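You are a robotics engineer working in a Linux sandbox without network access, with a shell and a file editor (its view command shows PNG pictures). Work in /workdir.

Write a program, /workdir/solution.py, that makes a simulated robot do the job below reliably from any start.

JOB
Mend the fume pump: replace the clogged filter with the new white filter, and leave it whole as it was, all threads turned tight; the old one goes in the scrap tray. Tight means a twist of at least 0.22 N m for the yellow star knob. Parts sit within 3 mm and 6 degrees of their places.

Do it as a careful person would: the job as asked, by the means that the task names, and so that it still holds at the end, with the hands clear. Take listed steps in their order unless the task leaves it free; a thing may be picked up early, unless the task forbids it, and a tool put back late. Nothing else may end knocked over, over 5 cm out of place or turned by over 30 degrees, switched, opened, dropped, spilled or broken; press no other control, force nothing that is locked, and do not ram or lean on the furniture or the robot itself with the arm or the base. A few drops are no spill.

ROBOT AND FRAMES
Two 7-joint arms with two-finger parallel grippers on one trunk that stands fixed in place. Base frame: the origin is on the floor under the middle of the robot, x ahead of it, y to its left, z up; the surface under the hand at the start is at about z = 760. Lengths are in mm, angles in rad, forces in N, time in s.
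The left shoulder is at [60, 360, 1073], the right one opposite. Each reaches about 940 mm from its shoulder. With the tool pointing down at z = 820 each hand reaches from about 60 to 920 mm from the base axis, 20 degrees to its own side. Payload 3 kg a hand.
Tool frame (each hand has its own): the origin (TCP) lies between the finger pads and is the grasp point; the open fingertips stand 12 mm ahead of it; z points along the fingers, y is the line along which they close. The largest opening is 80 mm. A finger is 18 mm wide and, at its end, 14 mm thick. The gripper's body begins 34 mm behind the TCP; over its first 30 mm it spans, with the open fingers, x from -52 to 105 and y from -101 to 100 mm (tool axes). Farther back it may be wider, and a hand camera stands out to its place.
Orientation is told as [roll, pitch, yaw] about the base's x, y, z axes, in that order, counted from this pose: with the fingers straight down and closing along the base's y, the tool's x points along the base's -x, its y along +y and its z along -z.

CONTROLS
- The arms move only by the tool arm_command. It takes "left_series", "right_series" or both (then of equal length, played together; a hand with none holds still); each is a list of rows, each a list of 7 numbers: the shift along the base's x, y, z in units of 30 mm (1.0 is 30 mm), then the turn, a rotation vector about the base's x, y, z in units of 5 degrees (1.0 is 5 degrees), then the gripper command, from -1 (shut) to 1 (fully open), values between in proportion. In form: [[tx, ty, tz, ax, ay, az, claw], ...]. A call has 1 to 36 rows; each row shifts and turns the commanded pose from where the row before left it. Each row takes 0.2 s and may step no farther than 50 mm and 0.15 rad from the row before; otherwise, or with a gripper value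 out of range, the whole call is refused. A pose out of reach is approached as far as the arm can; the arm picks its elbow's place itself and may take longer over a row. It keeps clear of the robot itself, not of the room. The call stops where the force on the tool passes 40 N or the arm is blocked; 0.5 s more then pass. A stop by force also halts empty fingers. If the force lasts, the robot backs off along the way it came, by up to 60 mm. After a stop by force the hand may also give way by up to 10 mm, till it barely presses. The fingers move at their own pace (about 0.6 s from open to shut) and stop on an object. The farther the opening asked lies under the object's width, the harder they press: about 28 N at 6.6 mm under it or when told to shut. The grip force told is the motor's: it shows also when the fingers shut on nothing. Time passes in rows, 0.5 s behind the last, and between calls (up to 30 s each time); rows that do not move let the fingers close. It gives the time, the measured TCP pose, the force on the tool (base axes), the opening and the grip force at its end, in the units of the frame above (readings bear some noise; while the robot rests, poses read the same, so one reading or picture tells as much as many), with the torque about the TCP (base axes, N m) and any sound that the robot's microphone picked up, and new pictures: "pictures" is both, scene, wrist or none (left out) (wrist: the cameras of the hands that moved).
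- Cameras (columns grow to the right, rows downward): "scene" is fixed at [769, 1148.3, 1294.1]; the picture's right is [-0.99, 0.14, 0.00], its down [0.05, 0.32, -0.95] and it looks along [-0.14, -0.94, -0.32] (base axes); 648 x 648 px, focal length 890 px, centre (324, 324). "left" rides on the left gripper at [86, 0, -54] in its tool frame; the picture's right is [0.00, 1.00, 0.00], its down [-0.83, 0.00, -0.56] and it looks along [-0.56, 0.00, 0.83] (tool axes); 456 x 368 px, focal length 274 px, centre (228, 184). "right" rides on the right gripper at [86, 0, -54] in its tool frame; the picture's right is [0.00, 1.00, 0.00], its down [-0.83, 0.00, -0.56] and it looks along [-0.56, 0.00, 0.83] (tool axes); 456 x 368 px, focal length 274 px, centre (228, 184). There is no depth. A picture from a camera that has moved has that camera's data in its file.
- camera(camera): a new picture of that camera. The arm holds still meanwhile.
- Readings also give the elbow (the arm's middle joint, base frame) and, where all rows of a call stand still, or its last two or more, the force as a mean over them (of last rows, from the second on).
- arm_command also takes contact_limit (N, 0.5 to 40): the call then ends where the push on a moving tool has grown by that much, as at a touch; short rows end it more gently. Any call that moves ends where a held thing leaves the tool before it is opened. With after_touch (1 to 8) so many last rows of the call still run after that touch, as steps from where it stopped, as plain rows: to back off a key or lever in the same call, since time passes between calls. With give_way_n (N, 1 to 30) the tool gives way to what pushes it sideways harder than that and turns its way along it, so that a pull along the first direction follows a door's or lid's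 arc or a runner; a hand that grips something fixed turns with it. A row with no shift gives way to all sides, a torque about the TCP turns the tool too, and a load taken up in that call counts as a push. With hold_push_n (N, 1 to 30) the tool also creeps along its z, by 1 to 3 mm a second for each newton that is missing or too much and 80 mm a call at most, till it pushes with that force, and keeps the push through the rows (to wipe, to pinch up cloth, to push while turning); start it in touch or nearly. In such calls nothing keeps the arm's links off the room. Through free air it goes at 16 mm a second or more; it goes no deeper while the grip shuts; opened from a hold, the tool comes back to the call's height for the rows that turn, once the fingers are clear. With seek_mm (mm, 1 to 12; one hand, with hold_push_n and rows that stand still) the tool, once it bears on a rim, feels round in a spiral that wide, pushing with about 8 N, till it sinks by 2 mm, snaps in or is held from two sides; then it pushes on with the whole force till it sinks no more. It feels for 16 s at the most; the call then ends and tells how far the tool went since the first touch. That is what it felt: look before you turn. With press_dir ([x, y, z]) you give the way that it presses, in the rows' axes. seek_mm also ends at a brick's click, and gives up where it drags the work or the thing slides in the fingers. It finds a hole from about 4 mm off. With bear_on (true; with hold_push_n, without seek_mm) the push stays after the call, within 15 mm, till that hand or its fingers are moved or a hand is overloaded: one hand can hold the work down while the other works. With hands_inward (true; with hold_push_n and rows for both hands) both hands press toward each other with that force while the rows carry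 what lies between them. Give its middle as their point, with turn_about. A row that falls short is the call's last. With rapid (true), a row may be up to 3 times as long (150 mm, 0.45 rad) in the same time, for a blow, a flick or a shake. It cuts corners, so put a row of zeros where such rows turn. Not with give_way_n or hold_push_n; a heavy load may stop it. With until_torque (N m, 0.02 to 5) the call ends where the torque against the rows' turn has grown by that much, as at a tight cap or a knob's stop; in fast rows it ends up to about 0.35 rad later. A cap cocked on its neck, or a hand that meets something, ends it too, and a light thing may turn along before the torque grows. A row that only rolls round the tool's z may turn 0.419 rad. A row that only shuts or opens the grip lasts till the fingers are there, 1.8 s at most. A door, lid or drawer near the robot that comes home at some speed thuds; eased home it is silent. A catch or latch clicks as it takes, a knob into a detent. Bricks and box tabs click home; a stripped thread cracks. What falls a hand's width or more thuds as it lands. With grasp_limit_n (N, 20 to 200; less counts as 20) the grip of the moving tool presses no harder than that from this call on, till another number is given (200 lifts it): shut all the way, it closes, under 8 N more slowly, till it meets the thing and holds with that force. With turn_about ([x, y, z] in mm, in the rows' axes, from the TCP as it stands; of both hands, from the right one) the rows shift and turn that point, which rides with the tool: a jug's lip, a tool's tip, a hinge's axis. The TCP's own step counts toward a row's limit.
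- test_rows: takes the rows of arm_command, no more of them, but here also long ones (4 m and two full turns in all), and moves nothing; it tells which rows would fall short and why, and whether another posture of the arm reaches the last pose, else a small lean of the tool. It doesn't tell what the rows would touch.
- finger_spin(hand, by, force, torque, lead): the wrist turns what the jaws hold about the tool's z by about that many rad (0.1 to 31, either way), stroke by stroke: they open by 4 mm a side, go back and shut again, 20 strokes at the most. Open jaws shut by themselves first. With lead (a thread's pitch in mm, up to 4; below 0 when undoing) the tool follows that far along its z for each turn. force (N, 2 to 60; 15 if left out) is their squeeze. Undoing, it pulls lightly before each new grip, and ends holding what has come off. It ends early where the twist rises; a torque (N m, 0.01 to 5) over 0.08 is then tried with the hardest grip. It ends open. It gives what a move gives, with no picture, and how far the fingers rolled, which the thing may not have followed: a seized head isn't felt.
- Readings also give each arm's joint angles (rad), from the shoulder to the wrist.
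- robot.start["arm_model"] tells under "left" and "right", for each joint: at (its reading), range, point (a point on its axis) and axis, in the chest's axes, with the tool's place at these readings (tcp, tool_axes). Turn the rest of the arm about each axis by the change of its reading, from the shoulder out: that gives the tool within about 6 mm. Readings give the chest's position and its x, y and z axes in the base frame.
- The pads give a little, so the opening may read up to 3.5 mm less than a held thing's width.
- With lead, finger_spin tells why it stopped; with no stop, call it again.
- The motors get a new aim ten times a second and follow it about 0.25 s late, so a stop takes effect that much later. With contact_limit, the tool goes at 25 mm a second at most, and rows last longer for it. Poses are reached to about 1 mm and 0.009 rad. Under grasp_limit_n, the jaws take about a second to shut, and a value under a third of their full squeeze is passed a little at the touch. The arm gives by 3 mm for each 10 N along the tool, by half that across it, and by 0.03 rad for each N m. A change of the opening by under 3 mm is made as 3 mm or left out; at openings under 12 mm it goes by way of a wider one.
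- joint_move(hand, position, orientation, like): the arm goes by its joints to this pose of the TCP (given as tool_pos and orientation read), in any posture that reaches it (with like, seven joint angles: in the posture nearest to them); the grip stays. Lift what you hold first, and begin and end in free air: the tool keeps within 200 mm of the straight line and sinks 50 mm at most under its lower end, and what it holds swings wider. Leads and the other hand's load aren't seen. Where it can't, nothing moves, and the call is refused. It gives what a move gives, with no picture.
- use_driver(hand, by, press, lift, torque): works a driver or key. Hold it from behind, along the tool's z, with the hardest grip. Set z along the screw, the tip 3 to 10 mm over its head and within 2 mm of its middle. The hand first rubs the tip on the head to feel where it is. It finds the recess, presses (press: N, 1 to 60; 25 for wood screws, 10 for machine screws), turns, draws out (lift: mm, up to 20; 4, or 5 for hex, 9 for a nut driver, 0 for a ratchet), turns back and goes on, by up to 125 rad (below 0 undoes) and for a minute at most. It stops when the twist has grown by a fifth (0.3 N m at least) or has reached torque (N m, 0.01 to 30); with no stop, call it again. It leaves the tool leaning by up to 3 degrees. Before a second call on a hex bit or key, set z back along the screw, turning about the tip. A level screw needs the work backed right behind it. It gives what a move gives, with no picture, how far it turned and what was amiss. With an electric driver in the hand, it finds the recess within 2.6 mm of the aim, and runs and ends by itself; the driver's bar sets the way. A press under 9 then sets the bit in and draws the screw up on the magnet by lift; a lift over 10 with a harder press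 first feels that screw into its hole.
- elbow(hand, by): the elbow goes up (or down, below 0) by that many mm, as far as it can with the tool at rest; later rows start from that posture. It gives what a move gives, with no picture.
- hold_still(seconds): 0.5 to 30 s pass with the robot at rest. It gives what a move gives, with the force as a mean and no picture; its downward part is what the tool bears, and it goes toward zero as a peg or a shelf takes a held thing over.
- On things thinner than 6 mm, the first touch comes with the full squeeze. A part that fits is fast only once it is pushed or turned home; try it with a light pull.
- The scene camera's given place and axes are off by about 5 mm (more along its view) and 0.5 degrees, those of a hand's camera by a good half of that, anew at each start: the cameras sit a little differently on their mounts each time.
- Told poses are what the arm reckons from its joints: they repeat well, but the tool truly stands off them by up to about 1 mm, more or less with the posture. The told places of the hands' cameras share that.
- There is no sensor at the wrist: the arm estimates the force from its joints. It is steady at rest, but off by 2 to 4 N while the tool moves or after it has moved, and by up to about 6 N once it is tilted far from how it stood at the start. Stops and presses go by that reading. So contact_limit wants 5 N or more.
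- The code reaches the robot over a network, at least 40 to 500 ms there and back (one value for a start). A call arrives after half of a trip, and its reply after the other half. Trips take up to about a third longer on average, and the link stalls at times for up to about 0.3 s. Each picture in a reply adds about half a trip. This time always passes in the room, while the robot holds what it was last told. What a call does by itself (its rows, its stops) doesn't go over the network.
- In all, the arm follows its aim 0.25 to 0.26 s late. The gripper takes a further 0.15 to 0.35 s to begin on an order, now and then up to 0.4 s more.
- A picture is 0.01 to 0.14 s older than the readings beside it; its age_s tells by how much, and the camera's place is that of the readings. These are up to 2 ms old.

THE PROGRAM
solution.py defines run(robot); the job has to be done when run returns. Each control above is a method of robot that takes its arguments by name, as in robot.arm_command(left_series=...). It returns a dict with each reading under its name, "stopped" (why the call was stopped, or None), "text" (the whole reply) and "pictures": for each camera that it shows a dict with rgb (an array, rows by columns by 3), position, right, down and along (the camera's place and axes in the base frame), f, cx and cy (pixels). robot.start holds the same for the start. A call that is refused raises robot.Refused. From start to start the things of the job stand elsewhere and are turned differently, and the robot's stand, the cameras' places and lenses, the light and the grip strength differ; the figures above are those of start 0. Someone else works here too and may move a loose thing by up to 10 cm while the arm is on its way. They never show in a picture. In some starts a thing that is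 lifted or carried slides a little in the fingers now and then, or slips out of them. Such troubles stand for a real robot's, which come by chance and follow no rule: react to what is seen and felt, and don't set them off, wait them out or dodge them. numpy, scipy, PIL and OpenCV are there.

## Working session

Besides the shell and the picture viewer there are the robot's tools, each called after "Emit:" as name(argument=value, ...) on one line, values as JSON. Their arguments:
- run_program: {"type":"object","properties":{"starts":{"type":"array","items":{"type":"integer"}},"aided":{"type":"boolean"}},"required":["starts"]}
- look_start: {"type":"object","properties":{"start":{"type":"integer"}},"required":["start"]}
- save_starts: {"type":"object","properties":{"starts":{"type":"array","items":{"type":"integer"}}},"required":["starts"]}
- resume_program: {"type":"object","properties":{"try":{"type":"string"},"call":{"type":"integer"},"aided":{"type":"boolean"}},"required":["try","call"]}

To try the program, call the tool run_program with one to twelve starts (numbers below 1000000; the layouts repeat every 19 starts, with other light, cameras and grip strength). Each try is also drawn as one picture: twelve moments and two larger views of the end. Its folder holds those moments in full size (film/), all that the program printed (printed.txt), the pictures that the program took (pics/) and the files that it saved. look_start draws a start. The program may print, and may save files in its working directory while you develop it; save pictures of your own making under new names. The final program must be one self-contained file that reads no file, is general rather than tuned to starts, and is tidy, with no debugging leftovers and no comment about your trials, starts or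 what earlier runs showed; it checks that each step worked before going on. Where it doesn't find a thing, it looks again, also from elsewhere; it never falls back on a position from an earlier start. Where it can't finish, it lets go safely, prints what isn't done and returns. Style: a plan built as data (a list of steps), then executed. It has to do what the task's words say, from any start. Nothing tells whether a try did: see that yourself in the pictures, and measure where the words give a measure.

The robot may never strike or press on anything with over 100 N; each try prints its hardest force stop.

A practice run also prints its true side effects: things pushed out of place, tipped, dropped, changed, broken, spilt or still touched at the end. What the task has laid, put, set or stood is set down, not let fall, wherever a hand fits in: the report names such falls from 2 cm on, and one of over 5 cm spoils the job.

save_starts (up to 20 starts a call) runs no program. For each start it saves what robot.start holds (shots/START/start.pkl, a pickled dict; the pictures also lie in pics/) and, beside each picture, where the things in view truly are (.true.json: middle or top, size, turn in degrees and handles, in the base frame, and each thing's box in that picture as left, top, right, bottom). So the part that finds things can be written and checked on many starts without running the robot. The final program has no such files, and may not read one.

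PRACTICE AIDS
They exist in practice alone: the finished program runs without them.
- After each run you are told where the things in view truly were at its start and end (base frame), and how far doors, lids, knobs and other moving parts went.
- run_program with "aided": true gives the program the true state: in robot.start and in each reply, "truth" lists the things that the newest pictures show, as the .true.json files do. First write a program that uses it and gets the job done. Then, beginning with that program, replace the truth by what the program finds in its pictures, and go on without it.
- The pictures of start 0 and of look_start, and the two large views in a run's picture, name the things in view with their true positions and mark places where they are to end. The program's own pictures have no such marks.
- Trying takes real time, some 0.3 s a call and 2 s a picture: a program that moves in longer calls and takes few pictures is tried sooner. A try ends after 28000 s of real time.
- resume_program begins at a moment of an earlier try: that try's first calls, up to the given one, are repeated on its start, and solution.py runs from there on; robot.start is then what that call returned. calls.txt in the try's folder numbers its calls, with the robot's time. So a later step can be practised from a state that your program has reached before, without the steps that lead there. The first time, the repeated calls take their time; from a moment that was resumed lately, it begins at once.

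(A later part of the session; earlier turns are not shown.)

```bash
cd /workdir/dev; ls -la; cat build.sh; wc -l p*.py; cat p1_vision.py
```

```text
total 396
drwxr-xr-x 3 agent agent  4096 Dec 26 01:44 .
drwxr-xr-x 8 agent agent  4096 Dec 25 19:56 ..
-rwxr-xr-x 1 agent agent   278 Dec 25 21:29 build.sh
-rw-r--r-- 1 agent agent 67089 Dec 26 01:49 clean.py
-rw-r--r-- 1 agent agent  1077 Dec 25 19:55 e1.py
-rw-r--r-- 1 agent agent  1996 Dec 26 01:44 e10.py
-rw-r--r-- 1 agent agent   440 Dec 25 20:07 e2.py
-rw-r--r-- 1 agent agent  4206 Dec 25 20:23 e3.py
-rw-r--r-- 1 agent agent  2237 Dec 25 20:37 e4.py
-rw-r--r-- 1 agent agent  1645 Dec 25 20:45 e5.py
-rw-r--r-- 1 agent agent  2919 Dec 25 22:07 e6.py
-rw-r--r-- 1 agent agent  3409 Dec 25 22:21 e7.py
-rw-r--r-- 1 agent agent  1049 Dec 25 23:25 e8.py
-rw-r--r-- 1 agent agent  2077 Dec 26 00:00 e9.py
-rw-r--r-- 1 agent agent   304 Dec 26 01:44 ed.py
-rwxr-xr-x 1 agent agent   402 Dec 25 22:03 lg.sh
-rw-r--r-- 1 agent agent  3875 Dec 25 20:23 lib0.py
-rw-r--r-- 1 agent agent  5639 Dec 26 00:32 mock.py
-rw-r--r-- 1 agent agent   623 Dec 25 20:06 mont.py
drwxr-xr-x 2 agent agent  4096 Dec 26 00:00 old
-rw-r--r-- 1 agent agent 24183 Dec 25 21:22 p1_old.py
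-rw-r--r-- 1 agent agent 25639 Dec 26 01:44 p1_vision.py
-rw-r--r-- 1 agent agent 10560 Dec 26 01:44 p2_motion.py
-rw-r--r-- 1 agent agent  6845 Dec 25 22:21 p2_v1.py
-rw-r--r-- 1 agent agent 30890 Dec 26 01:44 p3_job.py
-rw-r--r-- 1 agent agent 23308 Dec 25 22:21 p3_v1.py
-rw-r--r-- 1 agent agent  3899 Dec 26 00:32 p9_dev.py
-rw-r--r-- 1 agent agent   686 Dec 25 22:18 pk.py
-rw-r--r-- 1 agent agent   267 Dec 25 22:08 run0.py
-rw-r--r-- 1 agent agent   209 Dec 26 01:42 sh.py
-rw-r--r-- 1 agent agent  2352 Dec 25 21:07 t1.py
-rw-r--r-- 1 agent agent  1543 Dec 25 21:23 t10.py
-rw-r--r-- 1 agent agent   653 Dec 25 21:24 t11.py
-rw-r--r-- 1 agent agent   351 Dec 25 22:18 t12.py
-rw-r--r-- 1 agent agent   791 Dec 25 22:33 t13.py
-rw-r--r-- 1 agent agent   771 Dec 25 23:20 t14.py
-rw-r--r-- 1 agent agent   204 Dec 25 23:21 t15.py
-rw-r--r-- 1 agent agent  3329 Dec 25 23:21 t16.py
-rw-r--r-- 1 agent agent   510 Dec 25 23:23 t17.py
-rw-r--r-- 1 agent agent  1731 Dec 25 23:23 t18.py
-rw-r--r-- 1 agent agent  1181 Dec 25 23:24 t19.py
-rw-r--r-- 1 agent agent   282 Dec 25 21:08 t2.py
-rw-r--r-- 1 agent agent  1099 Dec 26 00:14 t20.py
-rw-r--r-- 1 agent agent  1185 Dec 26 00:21 t21.py
-rw-r--r-- 1 agent agent   409 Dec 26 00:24 t22.py
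-rw-r--r-- 1 agent agent   571 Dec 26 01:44 t23.py
-rw-r--r-- 1 agent agent   847 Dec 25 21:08 t3.py
-rw-r--r-- 1 agent agent  1422 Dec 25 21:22 t4.py
-rw-r--r-- 1 agent agent   632 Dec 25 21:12 t5.py
-rw-r--r-- 1 agent agent  1613 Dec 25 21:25 t6.py
-rw-r--r-- 1 agent agent   526 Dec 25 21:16 t7.py
-rw-r--r-- 1 agent agent   767 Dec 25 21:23 t8.py
-rw-r--r-- 1 agent agent   772 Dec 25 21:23 t9.py
-rw-r--r-- 1 agent agent  1362 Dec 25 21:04 util.py
-rw-r--r-- 1 agent agent  1410 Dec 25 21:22 vt.py
#!/bin/sh
cd /workdir/dev
cat p1_vision.py p2_motion.py p3_job.py > clean.py
if [ "$1" = clean ]; then cp clean.py ../solution.py; else cat clean.py p9_dev.py $1 > ../solution.py; fi
python3 -c "import ast;ast.parse(open('/workdir/solution.py').read())" && wc -l ../solution.py
   534 p1_old.py
   551 p1_vision.py
   224 p2_motion.py
   146 p2_v1.py
   641 p3_job.py
   489 p3_v1.py
    67 p9_dev.py
    13 pk.py
  2665 total
"""Mend the fume pump: swap the clogged filter for the new one and close the pump again.

Lengths are in mm, angles in degrees, forces in N and torques in N m.  Every thing is found
in the hand cameras by fitting its outline to the picture.  The job is the list PLAN at the end.
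"""
import copy
from collections import namedtuple
from dataclasses import dataclass, replace

import cv2
import numpy as np
from scipy.ndimage import map_coordinates
from scipy.optimize import least_squares
from scipy.spatial.transform import Rotation

BENCH = 760.0
UP = np.array([0.0, 0.0, 1.0])


# ---------------------------------------------------------------- geometry

def turn(axis, degrees):
    return Rotation.from_rotvec(degrees * np.asarray(axis, float), degrees=True).as_matrix()


def unit(v):
    return v / np.maximum(np.linalg.norm(v, axis=-1, keepdims=True), 1e-9)


def wrap(angle, period=360.0):
    return (angle + period / 2) % period - period / 2


def direction(v):
    return np.degrees(np.arctan2(v[1], v[0]))


def at_height(xy, z):
    return np.array([xy[0], xy[1], z], float)


def apart(a, b):
    """The distance of two places as seen from above."""
    return np.linalg.norm(np.asarray(a)[..., :2] - np.asarray(b)[..., :2], axis=-1)


def grid(*axes):
    return np.stack(np.meshgrid(*axes, indexing="ij"), -1).reshape(-1, len(axes)).astype(float)


@dataclass
class Pose:
    """A frame: R holds its axes as columns, p is its origin."""
    R: np.ndarray
    p: np.ndarray

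    def __matmul__(self, other):
        return Pose(self.R @ other.R, self.R @ other.p + self.p)

    def inverse(self):
        return Pose(self.R.T, -self.R.T @ self.p)

    def place(self, points):
        return np.asarray(points, float) @ self.R.T + self.p

    def local(self, points):
        return (np.asarray(points, float) - self.p) @ self.R

    def shifted(self, by):
        return Pose(self.R, self.p + by)

    def halfway(self, other):
        half_turn = Rotation.from_rotvec(Rotation.from_matrix(other.R @ self.R.T).as_rotvec() / 2)
        return Pose(half_turn.as_matrix() @ self.R, (self.p + other.p) / 2)

    @property
    def tilt(self):
        return np.degrees(np.arccos(np.clip(self.R[2, 2], -1, 1)))

    @property
    def upside_down(self):
        return self.tilt > 120

    @property
    def heading(self):
        return direction(self.R[:, 0])


def upright(xy, z, heading=0.0):
    return Pose(turn(UP, heading), at_height(xy, z))


# ---------------------------------------------------------------- the things

# Points on a thing's edges.  The sign is 1 where its tone falls outwards, 0 where it may also rise.
Edges = namedtuple("Edges", "points tangents outward sign")


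def joined(pieces):
    return Edges(*map(np.concatenate, zip(*pieces)))


def only(edges, keep):
    return Edges(*(column[keep] for column in edges))


def circle(radius, height, count, centre=(0, 0), sign=1):
    phi = np.linspace(0, 2 * np.pi, count, endpoint=False)
    outward = np.stack([np.cos(phi), np.sin(phi), 0 * phi], 1)
    return Edges(at_height(centre, height) + radius * outward, np.cross(UP, outward), outward, np.full(count, sign))


def rectangle(x0, x1, y0, y1, height, count=14):
    corners = np.array([(x0, y0, height), (x1, y0, height), (x1, y1, height), (x0, y1, height)], float)
    sides = np.roll(corners, -1, 0) - corners
    points = corners[:, None] + np.linspace(0.08, 0.92, count)[:, None] * sides[:, None]
    tangents = np.repeat(unit(sides), count, 0)
    return Edges(points.reshape(-1, 3), tangents, np.cross(tangents, UP), np.ones(4 * count))


def lowest(thing, pose):
    return pose.place(thing.solid)[:, 2].min()


class Pump:
    """Its frame lies on the bench under the stud, with y along the housing."""
    name, tone, height, radius = "fume pump", "not red", 151.0, 55.0
    top, pitch = 55.7, 1.0
    mark, slant = (0, 10, top), 20.0   # the point to watch past a held part, and the slant to watch it at
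    core = (("yellow", grid((-12, -28, 4), (78, 56, 99), (top,))),
            ("red", np.r_[grid((20, 38), (55, 75, 95), (top,)), grid((-42, 42), (-34, 34), (top,))]))
    solid = np.r_[grid(np.linspace(-52, 52, 11), np.linspace(-55, 129, 19), (top,)), circle(40, 66, 24).points]
    stud = grid((0,), (0,), np.linspace(66, height, 10))

    def outline(self, eye):
        """The label, the four screws and the near side of the base ring."""
        screws = [circle(2.6, self.top, 10, xy) for xy in grid((-42, 42), (-45, 105))]
        ring = circle(38.9, self.top, 80)
        near = np.sum((eye - ring.points) * ring.outward, 1) > 5
        return joined([rectangle(-34.3, 9.9, 49.6, 105.9, self.top), only(ring, near), *screws])


class Tray:
    name, tone, height, radius = "scrap tray", "yellow", 19.0, 60.0
    floor, inside = 2.0, (25.0, 33.0, 33.0)
    mark, slant = (0, 0, 0), 14.0
    core = (("yellow", grid((0, -32, -16, 16, 32), (0, -40, -20, 20, 40), (height,))),)
    rim, foot = rectangle(-46, 46, -53.5, 53.5, height), rectangle(-46, 46, -53.5, 53.5, 0)
    solid = rim.points

    def outline(self, eye):
        """The foot of the walls that face the eye, and the rim of the others."""
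        near = np.sum((eye - self.rim.points) * self.rim.outward, 1) > 0
        return joined([only(self.rim, ~near), only(self.foot, near)])


@dataclass(frozen=True)
class Drum:
    """A piece of a part: a cylinder about the part's axis, or a six-lobed star."""
    radius: float
    low: float
    high: float
    lobe: float = 0.0
    glass: bool = False

    def reach(self, points):
        return self.radius + self.lobe * np.cos(6 * np.arctan2(points[..., 1], points[..., 0]))

    def contains(self, points, margin):
        return (np.hypot(points[..., 0], points[..., 1]) < self.reach(points) - margin) \
            & (points[..., 2] > self.low + margin) & (points[..., 2] < self.high - margin)

    def rim(self, count):
        radial = circle(1, 0, count).points
        return self.reach(radial)[:, None] * radial

    def outline(self, eye):
        rim = self.rim(60 if self.lobe else 40)
        tangents = unit(np.roll(rim, -1, 0) - np.roll(rim, 1, 0))
        outward = np.cross(tangents, UP)
        facing = np.sum((eye - rim) * outward, 1)
        pieces = []
        for height, end in ((self.low, -1), (self.high, 1)):
            side_seen, end_seen = facing > 0, end * (eye[2] - height) > 0
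            edges = Edges(rim + height * UP, tangents, outward + end * UP, 1 - (side_seen & end_seen | self.glass))
            pieces.append(only(edges, (side_seen | end_seen) & (end < 0 or not self.glass)))
        heights = np.arange(self.low + 2, self.high - 1.5, 3.5)[:, None]
        for i in np.flatnonzero(facing * np.roll(facing, -1) < 0):
            j = (i + 1) % len(rim)
            flank = rim[i] + (rim[j] - rim[i]) * facing[i] / (facing[i] - facing[j])
            pieces.append(Edges(flank + heights * UP, UP + 0 * heights, outward[i] + 0 * heights,
                                np.full(len(heights), 1 - self.glass)))
        return joined(pieces)


@dataclass(frozen=True, eq=False)
class Part:
    """A part of the stack on the stud.  Its frame lies at its foot.

    It is held by its second drum, and by its first when it lies upside down.
    """
    name: str
    tone: str            # the picture channel in which it stands out
    drums: tuple
    bore: float          # radius of the hole through it
    seat: float          # height of its foot over the bench when it sits on the pump
    tilts: tuple         # at which it can come to rest
    grip_height: float   # of the tool point over its foot
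    grip_width: float
    leans: tuple         # of the tool, in order of preference
    foot_grip: float     # how far the fingertips pass its foot when it lies upside down

    @property
    def height(self):
        return self.drums[-1].high

    @property
    def radius(self):
        return max(drum.radius + drum.lobe for drum in self.drums)

    @property
    def core(self):
        drum = self.drums[1]
        heights = np.linspace(drum.high, drum.low, 5)[[1, 3]]
        return ((self.tone, np.concatenate([circle(0.7 * (drum.radius - drum.lobe), z, 6).points for z in heights])),)

    @property
    def solid(self):
        return np.concatenate([drum.rim(24) + z * UP for drum in self.drums
                               for z in np.linspace(drum.low, drum.high, 2 + int(drum.high - drum.low) // 15)])

    def width(self, by_foot):
        return 2 * self.drums[0].radius if by_foot else self.grip_width

    def rests(self, level, tilts=None):
        """The poses over the origin in which it can lie on a level."""
        poses = [Pose(turn(UP, heading) @ turn((1, 0, 0), tilt), np.zeros(3)) for tilt in tilts or self.tilts
                 for heading in (range(0, 360, 12) if tilt % 180 else headings(self))]
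        return [pose.shifted((level - lowest(self, pose)) * UP) for pose in poses]

    def blocks(self, points, margin):
        return np.any([drum.contains(points, margin) for drum in self.drums if not drum.glass], 0)

    def outline(self, eye):
        edges = joined([drum.outline(eye) for drum in self.drums])
        rays = unit(eye - edges.points)[:, None] * np.arange(0.7, 50, 0.7)[:, None]
        hidden = self.blocks(edges.points[:, None] + rays, 0.2).any(1) \
            | self.blocks(edges.points + (0.5, 0.5, 0) * edges.outward, -0.1)
        on_itself = self.blocks((edges.points + 0.5 * edges.outward)[:, None] - rays, 0).any(1)
        edges = edges._replace(sign=edges.sign * ~on_itself * (self.tone != "metal"))
        edges = only(edges, ~hidden & ((edges.sign > 0) | (self.tone != "yellow")))
        if self.bore and not -5 < eye[2] < self.height + 5:
            end = self.height * (eye[2] > 0) if not self.drums[0].glass else np.clip(eye[2], self.drums[1].low, self.height)
            return joined([edges, circle(self.bore, end, 16, sign=int(self.tone == "metal"))])
        return edges


PUMP, TRAY = Pump(), Tray()
KNOB = Part("yellow star knob", "yellow", (Drum(8.3, 0, 11), Drum(15.3, 11, 21.4, lobe=2.2)), bore=0, seat=141,
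            tilts=(0, 58, 90, 180), grip_height=17, grip_width=32, leans=(0, 15), foot_grip=8)
COVER = Part("clear cover", "dark", (Drum(35.3, 0, 65, glass=True), Drum(13.4, 63.8, 80.5)), bore=3.8, seat=60,
             tilts=(0, 90, 147, 180), grip_height=81, grip_width=27, leans=(0, 15), foot_grip=20)
DISC = Part("clamp disc", "metal", (Drum(21.6, 0, 3), Drum(9.25, 3, 13.7)), bore=3.85, seat=110,
            tilts=(0, 180), grip_height=16.5, grip_width=18, leans=(0, 15), foot_grip=5)
OLD = Part("clogged filter", "dark", (Drum(25.7, 0, 2.5), Drum(25, 2.5, 40.8), Drum(25.7, 40.8, 43.3)), bore=13.7,
           seat=66, tilts=(0, 90), grip_height=47, grip_width=51, leans=(30,), foot_grip=12)
NEW = replace(OLD, name="white filter")


# ---------------------------------------------------------------- pictures

EDGE_FLOOR = {"yellow": 0.06, "not red": 0.025, "dark": 0.01, "metal": 0.01}


def sample(image, uv):
    """Bilinear values of a one-channel image at pixel places (..., 2)."""
    return map_coordinates(image, [uv[..., 1] - 0.5, uv[..., 0] - 0.5], order=1, mode="nearest")


def pick(image, uv):
    """Nearest values of an image at pixel places; places outside get those of the border."""
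    rows, columns = image.shape[:2]
    return image[np.clip(uv[..., 1], 0, rows - 1).astype(int), np.clip(uv[..., 0], 0, columns - 1).astype(int)]


def slope(image):
    soft = cv2.GaussianBlur(image, (0, 0), 1.0)
    return np.dstack([cv2.Sobel(soft, cv2.CV_32F, 1, 0), cv2.Sobel(soft, cv2.CV_32F, 0, 1)]) / 8


class View:
    """One picture of a hand camera, with the tool's pose at that moment.

    The mount holds three shifts and three turns by which the camera stands off its told pose.
    """

    def __init__(self, picture, tool, gap, mount):
        self.focal, self.centre = float(picture["f"]), np.array([picture["cx"], picture["cy"]], float)
        axes = np.column_stack([picture[key] for key in ("right", "down", "along")]).astype(float)
        self.told = Pose(Rotation.from_matrix(axes).as_matrix(), np.array(picture["position"], float))
        self.tool, self.eye = tool, self.mounted(mount)
        self.split_colours(cv2.GaussianBlur(np.asarray(picture["rgb"], np.float32), (0, 0), 0.7))
        self.clear = np.pad(np.ones(np.subtract(self.grey.shape, 4), np.uint8), 2)
        for side in (-1, 1):
            for xs, ys, zs in (((-10, 10), (-1, 16), (-7.5, 13)), ((-12, 12), (4, 17), (-10, -4)),
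                               ((-12, 12), (6, 28), (-36, -9))):
                self.blank(tool.place(grid(xs, side * (gap / 2 + np.array(ys)), zs)))

    def split_colours(self, rgb):
        """Makes channels that tell the things apart whatever the light and the colour cast."""
        white = np.median(rgb[rgb.sum(2) >= np.percentile(rgb.sum(2), 85)], axis=0)
        rgb = rgb / np.clip(white / white.mean(), 0.88, 1.12) / max(white.mean(), 120)
        r, g, b = np.moveaxis(rgb, 2, 0)
        total, self.grey = r + g + b + 0.12, rgb.mean(2)
        yellow = np.clip(3 * (np.minimum(r, 1.3 * g) - b - np.maximum(r - 1.6 * g, 0)) / total, 0, 1)
        self.tones = {"yellow": yellow, "not red": g - r, "dark": -np.sqrt(self.grey + 0.05), "metal": -self.grey}
        self.slopes = {name: slope(tone) for name, tone in self.tones.items()}
        self.colours = {"yellow": yellow > 0.35, "red": r - 1.15 * np.maximum(g, b) > 0.04 * total,
                        "dark": self.grey < 0.7, "metal": (rgb.std(2) < 0.03 * total) & (self.grey > 0.12)}

    def mounted(self, mount):
        return self.told @ Pose(Rotation.from_rotvec(mount[3:], degrees=True).as_matrix(), mount[:3])

    def blank(self, points):
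        cv2.fillConvexPoly(self.clear, cv2.convexHull(self.project(points).astype(np.int32)), 0)

    def past(self, parts):
        """This view without the pixels that the parts (a dict of their poses) hide."""
        view = copy.copy(self)
        view.clear = self.clear.copy()
        for part, pose in parts.items():
            for drum in part.drums:
                if not drum.glass:
                    rims = [circle(drum.radius + drum.lobe + 1.5, z, 16).points for z in (drum.low, drum.high)]
                    view.blank(pose.place(np.concatenate(rims)))
        return view

    def project(self, points, eye=None):
        seen = (eye or self.eye).local(points)
        return self.centre + self.focal * seen[..., :2] / np.maximum(seen[..., 2:], 1.0)

    def on_level(self, uv, z):
        """The places at height z that these pixels show."""
        rays = np.c_[(uv - self.centre) / self.focal, np.ones(len(uv))] @ self.eye.R.T
        return self.eye.p + rays * (z - self.eye.p[2]) / np.minimum(rays[:, 2:], -1e-3)

    def outline(self, thing, pose):
        """A thing's edges in the picture: their points in its frame, pixels, outward normals and signs."""
        edges = thing.outline(pose.local(self.eye.p))
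        uv, ahead, outside = (self.project(pose.place(edges.points + 0.1 * step))
                              for step in (0, edges.tangents, edges.outward))
        normal = unit(ahead - uv)[:, ::-1] * (1, -1)
        normal[np.sum(normal * (outside - uv), 1) < 0] *= -1
        return edges.points, uv, normal, edges.sign

    def match(self, thing, pose, reach):
        """Pairs a thing's outline with the picture's edges within so many pixels.

        Gives the paired points, their pixels, normals and weights, and the share of the outline that fits.
        """
        points, uv, normal, sign = self.outline(thing, pose)
        offsets = np.arange(-reach - 1, reach + 1.01, 0.5)
        profile = sample(self.tones[thing.tone], uv[:, None] + offsets[:, None] * normal[:, None])
        fall = profile[:, :-2] - profile[:, 2:]
        fall = np.where(sign[:, None] > 0, fall, np.abs(fall))
        before, here, after, offsets = fall[:, :-2], fall[:, 1:-1], fall[:, 2:], offsets[2:-2]
        peak = (here >= before) & (here > after) & (here > EDGE_FLOOR[thing.tone])
        edge = np.arange(len(uv)), np.argmax(peak * np.sqrt(np.abs(here)) * np.exp(-(offsets / reach) ** 2), 1)
        offset = offsets[edge[1]] + 0.25 * (before - after)[edge] / np.minimum(before - 2 * here + after, -1e-6)[edge]
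        weight = (0.6 + 0.4 * sign) * pick(self.clear, uv)
        found = peak[edge] & (weight > 0)
        share = weight[found & (np.abs(offset) < 1.1)].sum() / max(weight.sum(), 0.3 * len(uv))
        return (points[found], (uv + offset[:, None] * normal)[found], normal[found], weight[found]), share

    def misses(self, pairs, pose, eye=None):
        points, uv, normal, weight = pairs
        return weight * np.sum((self.project(pose.place(points), eye) - uv) * normal, 1)


# ---------------------------------------------------------------- finding things

def settle(misses, unknowns):
    """Least squares in which far misses (pixels) count little and each unknown is held near 0 +- 1."""
    def residuals(x):
        miss = misses(x)
        return np.r_[np.sign(miss) * np.sqrt(0.5 * np.log1p((miss / 0.6) ** 2)), x]

    return least_squares(residuals, unknowns, max_nfev=20).x


def fit(views, thing, start, spread, axes):
    """Fits a thing's outline; spread tells how far it may shift along and turn about the axes."""
    pivot, unknowns, pose = start.place(0.8 * thing.height * UP), np.zeros(6), start

    def posed(unknowns):
        change = unknowns * spread
        R = Rotation.from_rotvec(axes @ change[3:], degrees=True).as_matrix()
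        return Pose(R @ start.R, R @ (start.p - pivot) + pivot + axes @ change[:3])

    for reach in (5, 3, 2):
        pairs = {view: view.match(thing, pose, reach)[0] for view in views}
        unknowns = settle(lambda x: np.concatenate([view.misses(pairs[view], posed(x)) for view in views]), unknowns)
        pose = posed(unknowns)
    return pose


def coloured(view, thing, pose, shifts):
    """Those shifts of a pose at which the picture has the thing's colours."""
    for colour, points in thing.core:
        uv = view.project(pose.place(points) + shifts[:, None])
        shown = pick(view.clear, uv) > 0
        shifts = shifts[(pick(view.colours[colour], uv) & shown).sum(1) > 0.75 * np.maximum(shown.sum(1), 2)]
    return shifts


def rate(view, thing, pose, shifts):
    """How well the picture's edges show the thing at each shift of a pose, from 0 to 1."""
    points, _, normal, sign = view.outline(thing, pose.shifted(shifts.mean(0)))
    uv = view.project(pose.place(points) + shifts[:, None])
    slopes = pick(view.slopes[thing.tone], uv)
    fall = -np.sum(slopes * normal, 2)
    fall = np.where(sign > 0, np.maximum(fall, 0), np.abs(fall))
    merit = fall / (fall + EDGE_FLOOR[thing.tone]) * (fall / (np.linalg.norm(slopes, axis=2) + 1e-6)) ** 4
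    weight = (0.6 + 0.4 * sign) * pick(view.clear, uv)
    return np.sum(merit * weight, 1) / np.maximum(weight.sum(1), 0.3 * len(points))


def best(finds):
    return max(finds, key=lambda find: find[1])


def best_of(views, thing, guesses, spread, axes=np.eye(3)):
    """The best fitting pose near any of the guesses (pairs of a pose and its shifts), and its rating."""
    rated = []
    for pose, shifts in guesses:
        for view in views:
            shifts = coloured(view, thing, pose, shifts)
        tiles = np.round(shifts / 60)
        for tile in np.unique(tiles, axis=0):
            some = shifts[(tiles == tile).all(1)]
            ratings = sum(rate(view, thing, pose, some) for view in views)
            rated.append((ratings.max(), pose.shifted(some[ratings.argmax()])))
    fits = [(None, 0.0)]
    for _, guess in sorted(rated, key=lambda pair: -pair[0])[:4 * len(views)]:
        pose = fit(views, thing, guess, spread, axes)
        rating = np.mean([(view.match(thing, pose, 2)[1], *rate(view, thing, pose, np.zeros((1, 3)))) for view in views])
        fits.append((pose, rating - 0.05 * max(BENCH - 2.5 - lowest(thing, pose), 0)))
    return best(fits)


def headings(thing):
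    """The headings at which a standing thing looks different."""
    return {PUMP: range(0, 360, 4), TRAY: range(0, 180, 6), KNOB: range(0, 60, 12)}.get(thing, (0,))


def seek_near(view, thing, pose, radius=10):
    """Looks for a thing close to where it should be."""
    steps = np.arange(-radius, radius + 0.1, 1.0)
    turns = headings(thing) if thing is KNOB else (0,)
    guesses = [(pose @ upright((0, 0), 0, angle), grid(steps, steps, (0,))) for angle in turns]
    return best_of([view], thing, guesses, (5, 5, 0, 0, 0, 5))


def seek_wide(views, thing, rests, allowed):
    """Looks for a thing at rest in any of the ways given (poses over the origin), wherever it is allowed.

    One view takes the height and the tilt from the rest; more views measure them.
    """
    view, (colour, points) = views[0], thing.core[0]
    patches = view.colours[colour].astype(np.uint8)
    if colour == "dark":   # the floor is dark too, but wider than any part
        patches = cv2.morphologyEx(patches, cv2.MORPH_TOPHAT, cv2.getStructuringElement(cv2.MORPH_ELLIPSE, (71, 71)))
    pixels = 2 * np.argwhere((patches * view.clear)[::2, ::2])[:, ::-1] + 0.5
    guesses = []
    for rest in rests:
        anchor = rest.place(points[0])
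        shifts = view.on_level(pixels, anchor[2]) - anchor
        guesses.append((rest, shifts[allowed(rest.p + shifts) & (apart(anchor + shifts, view.eye.p) < 550)]))
    return best_of(views, thing, guesses, (8, 8, 2, 3, 3, 8) if len(views) > 1 else (8, 8, 0, 0, 0, 8))


def seek_fallen(views, part, place, pump):
    """Looks round a place for a part that lies on the bench or on the pump, is caught on the stud or leans."""
    caught = [upright((0, 0), BENCH + z, heading) for heading in headings(part)
              for z in np.arange(part.seat, PUMP.height + 3, 3)]
    ways = ((part.rests(BENCH), lambda places: apart(places, place) < 200),
            (part.rests(BENCH + PUMP.top), lambda places: apart(places, pump.place((0, 37, 0))) < 110),
            (caught, lambda places: apart(places, pump.p) < 20))
    pose, rating = best(seek_wide(views, part, *way) for way in ways)
    if not 0.3 < rating < 0.7:
        return pose, rating
    leaning = part.rests(BENCH, range(15, max(part.tilts), 15))
    return best([(pose, rating), seek_wide(views, part, leaning, lambda places: apart(places, pose.p) < part.height + 15)])


def seek_held(view, part, expected):
    """Looks for a part between the fingers.  It counts as slid or tipped only if that fits plainly better."""
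    closing, axis = view.tool.R[:, 1], expected.R[:, 2]
    axes = np.column_stack([np.cross(closing, axis), closing, axis])
    spin, drops = 5 * (part is KNOB), np.arange(-14, 2.1, 0.8)
    firm = best_of([view], part, [(expected, np.zeros((1, 3)))], (0.7, 0.3, 0.1, 0.2, 0.3, spin), axes)
    slid = best_of([view], part, [(expected, drops[:, None] * axis)], (0.5, 0.3, 1, 0.2, 0.3, spin), axes)
    shifts = grid(np.arange(-8, 8.1, 0.8), (0,), drops) @ axes.T
    guesses = [(Pose(turn(closing, tip), view.tool.p) @ expected.shifted(-view.tool.p), shifts)
               for tip in range(-36, 37, 3)]
    tipped = best_of([view], part, guesses, (2, 0.3, 1, 0.3, 2, spin), axes)
    return (firm, slid, tipped)[np.argmax([firm[1], slid[1] - 0.05, tipped[1] - 0.13])]


def calibrate(sightings):
    """The camera's mount and the pump's pose that agree best with sightings (view, thing, pose) from several sides.

    A thing other than the pump is the topmost part on the stud, which shares the pump's axis.
    """
    rough = {thing: pose for _, thing, pose in sightings}
    origin = np.r_[np.zeros(6), rough[PUMP].p[:2], [pose.heading for pose in rough.values()]]
    spread = np.r_[3, 3, 3, 0.35, 0.35, 0.35, np.full(2 + len(rough), 20)]
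    pairs = [view.match(thing, pose @ upright((0, 0), 0, 60 * round((rough[thing].heading - pose.heading) / 60)), 2)[0]
             for view, thing, pose in sightings]

    def solution(unknowns):
        x = origin + spread * unknowns
        return x[:6], {thing: upright(x[6:8], rough[thing].p[2], heading) for thing, heading in zip(rough, x[8:])}

    def misses(unknowns):
        mount, poses = solution(unknowns)
        return np.concatenate([view.misses(some, poses[thing], view.mounted(mount))
                               for (view, thing, _), some in zip(sightings, pairs)])

    unknowns = least_squares(lambda x: np.r_[misses(x), x], 0 * spread).x
    for reach in (3, 2):
        mount, poses = solution(settle(misses, unknowns))
        for view, _, _ in sightings:
            view.eye = view.mounted(mount)
        pairs = [view.match(thing, poses[thing], reach)[0] for view, thing, _ in sightings]
    mount, poses = solution(settle(misses, unknowns))
    return mount, poses[PUMP]


def free_bench(view):
    """Rows of x, y and room: free places on the bench, each with its distance to the nearest thing or edge."""
    step, size = 5.0, 200
    steps = step * (np.arange(size) - size / 2)
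    places = grid(steps, steps, (0,)) + at_height(view.eye.p, BENCH)
    even = cv2.GaussianBlur(view.grey, (0, 0), 1.0)
    bare = (even > 0.55) & (np.linalg.norm(slope(even), axis=2) < 0.012) & ~view.colours["yellow"]
    bare = pick(bare * view.clear, view.project(places)).reshape(size, size)
    _, labels, sizes, _ = cv2.connectedComponentsWithStats(bare.astype(np.uint8), connectivity=4)
    bench = labels == 1 + sizes[1:, cv2.CC_STAT_AREA].argmax()
    room = step * cv2.distanceTransform(bench.astype(np.uint8), cv2.DIST_L2, 5).ravel()
    return np.c_[places[:, :2], room][room > 12]
```

```bash
cd /workdir/dev; cat p2_motion.py
```

```text
# ---------------------------------------------------------------- the arms

class Trouble(Exception):
    """Something has gone wrong that is worth another try."""


POINTING_DOWN = np.diag([-1.0, 1.0, -1.0])
CAMERA = np.array([86.0, 0.0, -54.0])
HAND_BODY = np.array([(-52, -101, -200), (105, 101, -34)])
FINGERTIP = 12.0
SHOULDER_SPAN, ARM_SPAN, WRIST_SPAN = 88.0, 711.0, 207.0


def righting_lean(in_hand):
    """The lean at which a part with this pose in the tool's frame stands upright."""
    return np.degrees(np.arctan2(-in_hand.R[0, 2], -in_hand.R[2, 2]))


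def bearable(lean, z):
    """The lean nearest to the given one at which the hand's body clears the bench, its tool point at height z."""
    sides, depth = np.abs(HAND_BODY[:, 0]), -HAND_BODY[1, 2]
    back, forth = np.degrees(np.arccos(np.maximum((BENCH + 8 - z) / np.hypot(sides, depth), -1)) - np.arctan2(sides, depth))
    return np.clip(lean, -min(back, 55), min(forth, 48))


@dataclass
class Stance:
    """How the tool stands: its point, its yaw, and its lean about the line along which it closes."""
    p: np.ndarray
    yaw: float
    lean: float

    @property
    def pose(self):
        return Pose(turn(UP, self.yaw) @ turn((0, -1, 0), self.lean) @ POINTING_DOWN, self.p)

    @property
    def underside(self):
        """Points along the lower edges of the hand's body."""
        return self.pose.place(grid(HAND_BODY[:, 0], np.linspace(*HAND_BODY[:, 1], 9), HAND_BODY[1:, 2]))

    def backed_off(self, by):
        return replace(self, p=self.pose.place(-by * UP))

    def raised(self, by):
        return replace(self, p=self.p + by * UP)

    def at_least(self, z):
        return self.raised(max(z - self.p[2], 0))

    def towards(self, goal, step):
        """Stances on the straight way to a goal, one for each row."""
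        count = max(1, int(np.ceil(max(np.linalg.norm(goal.p - self.p) / step,
                                       np.hypot(goal.yaw - self.yaw, goal.lean - self.lean) / 7.5))))
        return [Stance(*row) for row in zip(*(np.linspace(a, b, count + 1)[1:] for a, b in
                                              ((self.p, goal.p), (self.yaw, goal.yaw), (self.lean, goal.lean))))]

    def clearance(self, points, box):
        """How near a box in the tool's frame comes to any of the points when it goes down to this stance."""
        local = np.concatenate([self.raised(z).pose.local(points) for z in (0, 15, 30, 45, 60)])
        return np.linalg.norm(local - np.clip(local, *box), axis=1).min()


class Arm:
    def __init__(self, robot, side):
        self.robot, self.side, self.readings = robot, side, robot.start
        self.sense = 1 if side == "right" else -1
        self.shoulder = np.array([60.0, -360.0 * self.sense, 1073.0])
        self.home = Stance(np.array([430.0, -480.0 * self.sense, 1090.0]), 0.0, 0.0)
        self.aim = self.tool   # the commanded pose, from which the next row counts, as well as it can be told
        self.opening = 80.0
        self.back = 900.0      # the x beyond which the hand does not go, to keep clear of the back of the bench
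        self.mount = np.zeros(6)
        self.held = None       # the part between the fingers
        self.in_hand = None    # its pose in the tool's frame
        self.by_foot = False   # whether it was taken upside down

    def read(self, name):
        return np.array(self.readings[f"{self.side}_{name}"], float)

    @property
    def tool(self):
        return Pose(Rotation.from_euler("xyz", self.read("orientation")).as_matrix() @ POINTING_DOWN,
                    self.read("tool_pos"))

    @property
    def stance(self):
        """The stance aimed at; the wrist joint tells which whole turn the yaw is in."""
        _, closing, along = self.aim.R.T
        yaw, lean = np.degrees(np.arctan2((-closing[0], along @ np.cross(closing, UP)), (closing[1], -along[2])))
        rough = self.bearing(self.aim.p) + self.sense * (12 - np.degrees(self.read("joint angles")[6]))
        return Stance(self.aim.p, rough + wrap(yaw - rough), lean)

    @property
    def load(self):
        """The pose of the held part."""
        return self.tool @ self.in_hand

    @property
    def foot(self):
        """The height of the held part's lowest point."""
        return lowest(self.held, self.load)

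    def bearing(self, place):
        return direction(place - self.shoulder)

    def yaws(self, place):
        """The yaws that the wrist allows over a place, in rising order."""
        return np.sort(self.bearing(place) + self.sense * np.arange(-70, 171, 10))

    def within_reach(self, stance):
        """The stance itself if the arm can and may take it, else the nearest one towards the shoulder."""
        beyond = max(stance.p[0], stance.backed_off(WRIST_SPAN).p[0], self.back) - self.back
        stance = replace(stance, p=stance.p - (beyond, 0, 0))
        wrist = stance.backed_off(WRIST_SPAN).p - self.shoulder
        excess = np.hypot(*wrist[:2]) - SHOULDER_SPAN - np.sqrt(ARM_SPAN ** 2 - wrist[2] ** 2)
        return replace(stance, p=stance.p - max(excess, 0) * unit(at_height(wrist, 0)))

    def reaches(self, *stances):
        return all(apart(self.within_reach(stance).p, stance.p) < 0.01 for stance in stances)

    def watching(self, place, z, yaw=None, lean=0.0, slant=24.0):
        """A stance at height z whose camera sees a place at that slant, or the nearest one in reach."""
        stance = Stance(at_height(place, z), self.bearing(place) if yaw is None else yaw, lean)
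        camera = stance.pose.place(CAMERA)
        ahead = (camera[2] - place[2]) * np.tan(np.radians(slant)) * turn(UP, stance.yaw)[:, 0]
        return self.within_reach(replace(stance, p=stance.p + at_height(place - camera - ahead, 0)))

    def carrying(self, place, yaw):
        """The stance in which the held part rests at a place, as upright as the hand can bring it there."""
        neck = self.held.drums[1].low * UP
        stance = Stance(place + neck, yaw, bearable(righting_lean(self.in_hand), place[2] + self.held.grip_height))
        stance.p -= stance.pose.R @ self.in_hand.place(neck)
        return stance.raised(place[2] - lowest(self.held, stance.pose @ self.in_hand))

    def send(self, poses, pictures="none", **options):
        """Makes one call that goes through the poses, one a row."""
        start, goal = self.aim, poses[-1]
        rows = [[*(b.p - a.p) / 30, *Rotation.from_matrix(b.R @ a.R.T).as_rotvec(degrees=True) / 5, self.opening / 40 - 1]
                for a, b in zip([start, *poses], poses)]
        try:
            self.readings = self.robot.arm_command(**{f"{self.side}_series": np.array(rows).tolist()},
                                                   pictures=pictures, **options)
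        except self.robot.Refused as refusal:
            raise Trouble(f"the robot refused a move ({refusal})") from refusal
        if self.stopped and "contact_limit" in options:
            way = unit(goal.p - start.p)
            goal = Pose(goal.R, start.p + way * (way @ (self.tool.p - start.p)))
        elif self.stopped or options.keys() & {"give_way_n", "hold_push_n"}:
            goal = self.tool
        self.aim = goal.halfway(self.tool) if np.linalg.norm(goal.p - self.tool.p) < 5 else self.tool
        if self.has_lost_hold():
            raise Trouble(f"the {self.held.name} has slipped out of the fingers")

    @property
    def stopped(self):
        return self.readings["stopped"]

    def has_lost_hold(self):
        return self.held is not None and (self.read("finger_gap") < self.held.width(self.by_foot) - 7
                                          or "left the tool" in (self.stopped or ""))

    def play(self, stances, **options):
        """Goes through the stances, one a row, unless the robot stops on the way."""
        for first in range(0, len(stances), 36):
            self.send([stance.pose for stance in stances[first:first + 36]], **options)
            if self.stopped:
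                break

    def move(self, *goals):
        """Goes through free air by way of the goals."""
        path = [self.stance]
        for goal in goals:
            path += path[-1].towards(goal, 35 if self.held else 40) + [goal]
        path = [self.within_reach(stance) for stance in path[1:-1]]
        self.play(path)
        if self.stopped or np.linalg.norm(self.tool.p - path[-1].p) > 6:
            raise Trouble(f"the {self.side} hand did not get through")

    def feel(self, z, below=0.0, force=7.0, step=4.0):
        """Goes slowly to height z and so far below it, but only up to a firm touch.  Tells whether it got to z."""
        sense = np.sign(z - below - self.aim.p[2])
        for _ in range(5):
            start, before = self.stance, self.tool.p[2]
            self.play(start.towards(start.raised(z - below - start.p[2]), step), contact_limit=force)
            if sense * (z - self.tool.p[2]) < 2.5:
                return True
            if sense * (self.tool.p[2] - before) < 1.5:
                break
        return False

    def twist(self, by, start=None, rate=23.0, **options):
        """Turns about the upright through the tool point, so far a row.  Gives the angle that it got round."""
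        start = start or self.stance
        start, rate = (replace(start, lean=0.0), rate) if abs(start.lean) < 1.5 else (start, min(rate, 7.5))
        angles = np.linspace(0, by, 1 + int(np.ceil(abs(by) / rate)))[1:]
        self.play(self.stance.towards(start, 20) + [replace(start, yaw=start.yaw + angle) for angle in angles],
                  **options)
        return self.stance.yaw - start.yaw

    def jaws(self, opening):
        self.opening = min(opening, 80.0)
        self.send([self.aim])

    def grip(self, part, pose, by_foot=False):
        """Shuts the jaws on a part, which they square up and centre."""
        self.jaws(0)
        if abs(self.read("finger_gap") - part.width(by_foot)) > 5:
            raise Trouble(f"the fingers did not get hold of the {part.name}")
        local = self.tool.inverse() @ pose
        axis = local.R[:, 2]
        R = Rotation.from_rotvec(np.cross(axis, unit(axis * (1, 0, 1)))).as_matrix()
        self.in_hand = Pose(R @ local.R, (R @ local.p) * (1, 0, 1))
        self.held, self.by_foot = part, by_foot

    def let_go(self):
        width, self.held = self.held.width(self.by_foot), None
        self.jaws(width + 16)

    def look(self):
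        self.send([self.aim], pictures="wrist")
        return View(self.readings["pictures"][self.side], self.tool, self.read("finger_gap"), self.mount)
```

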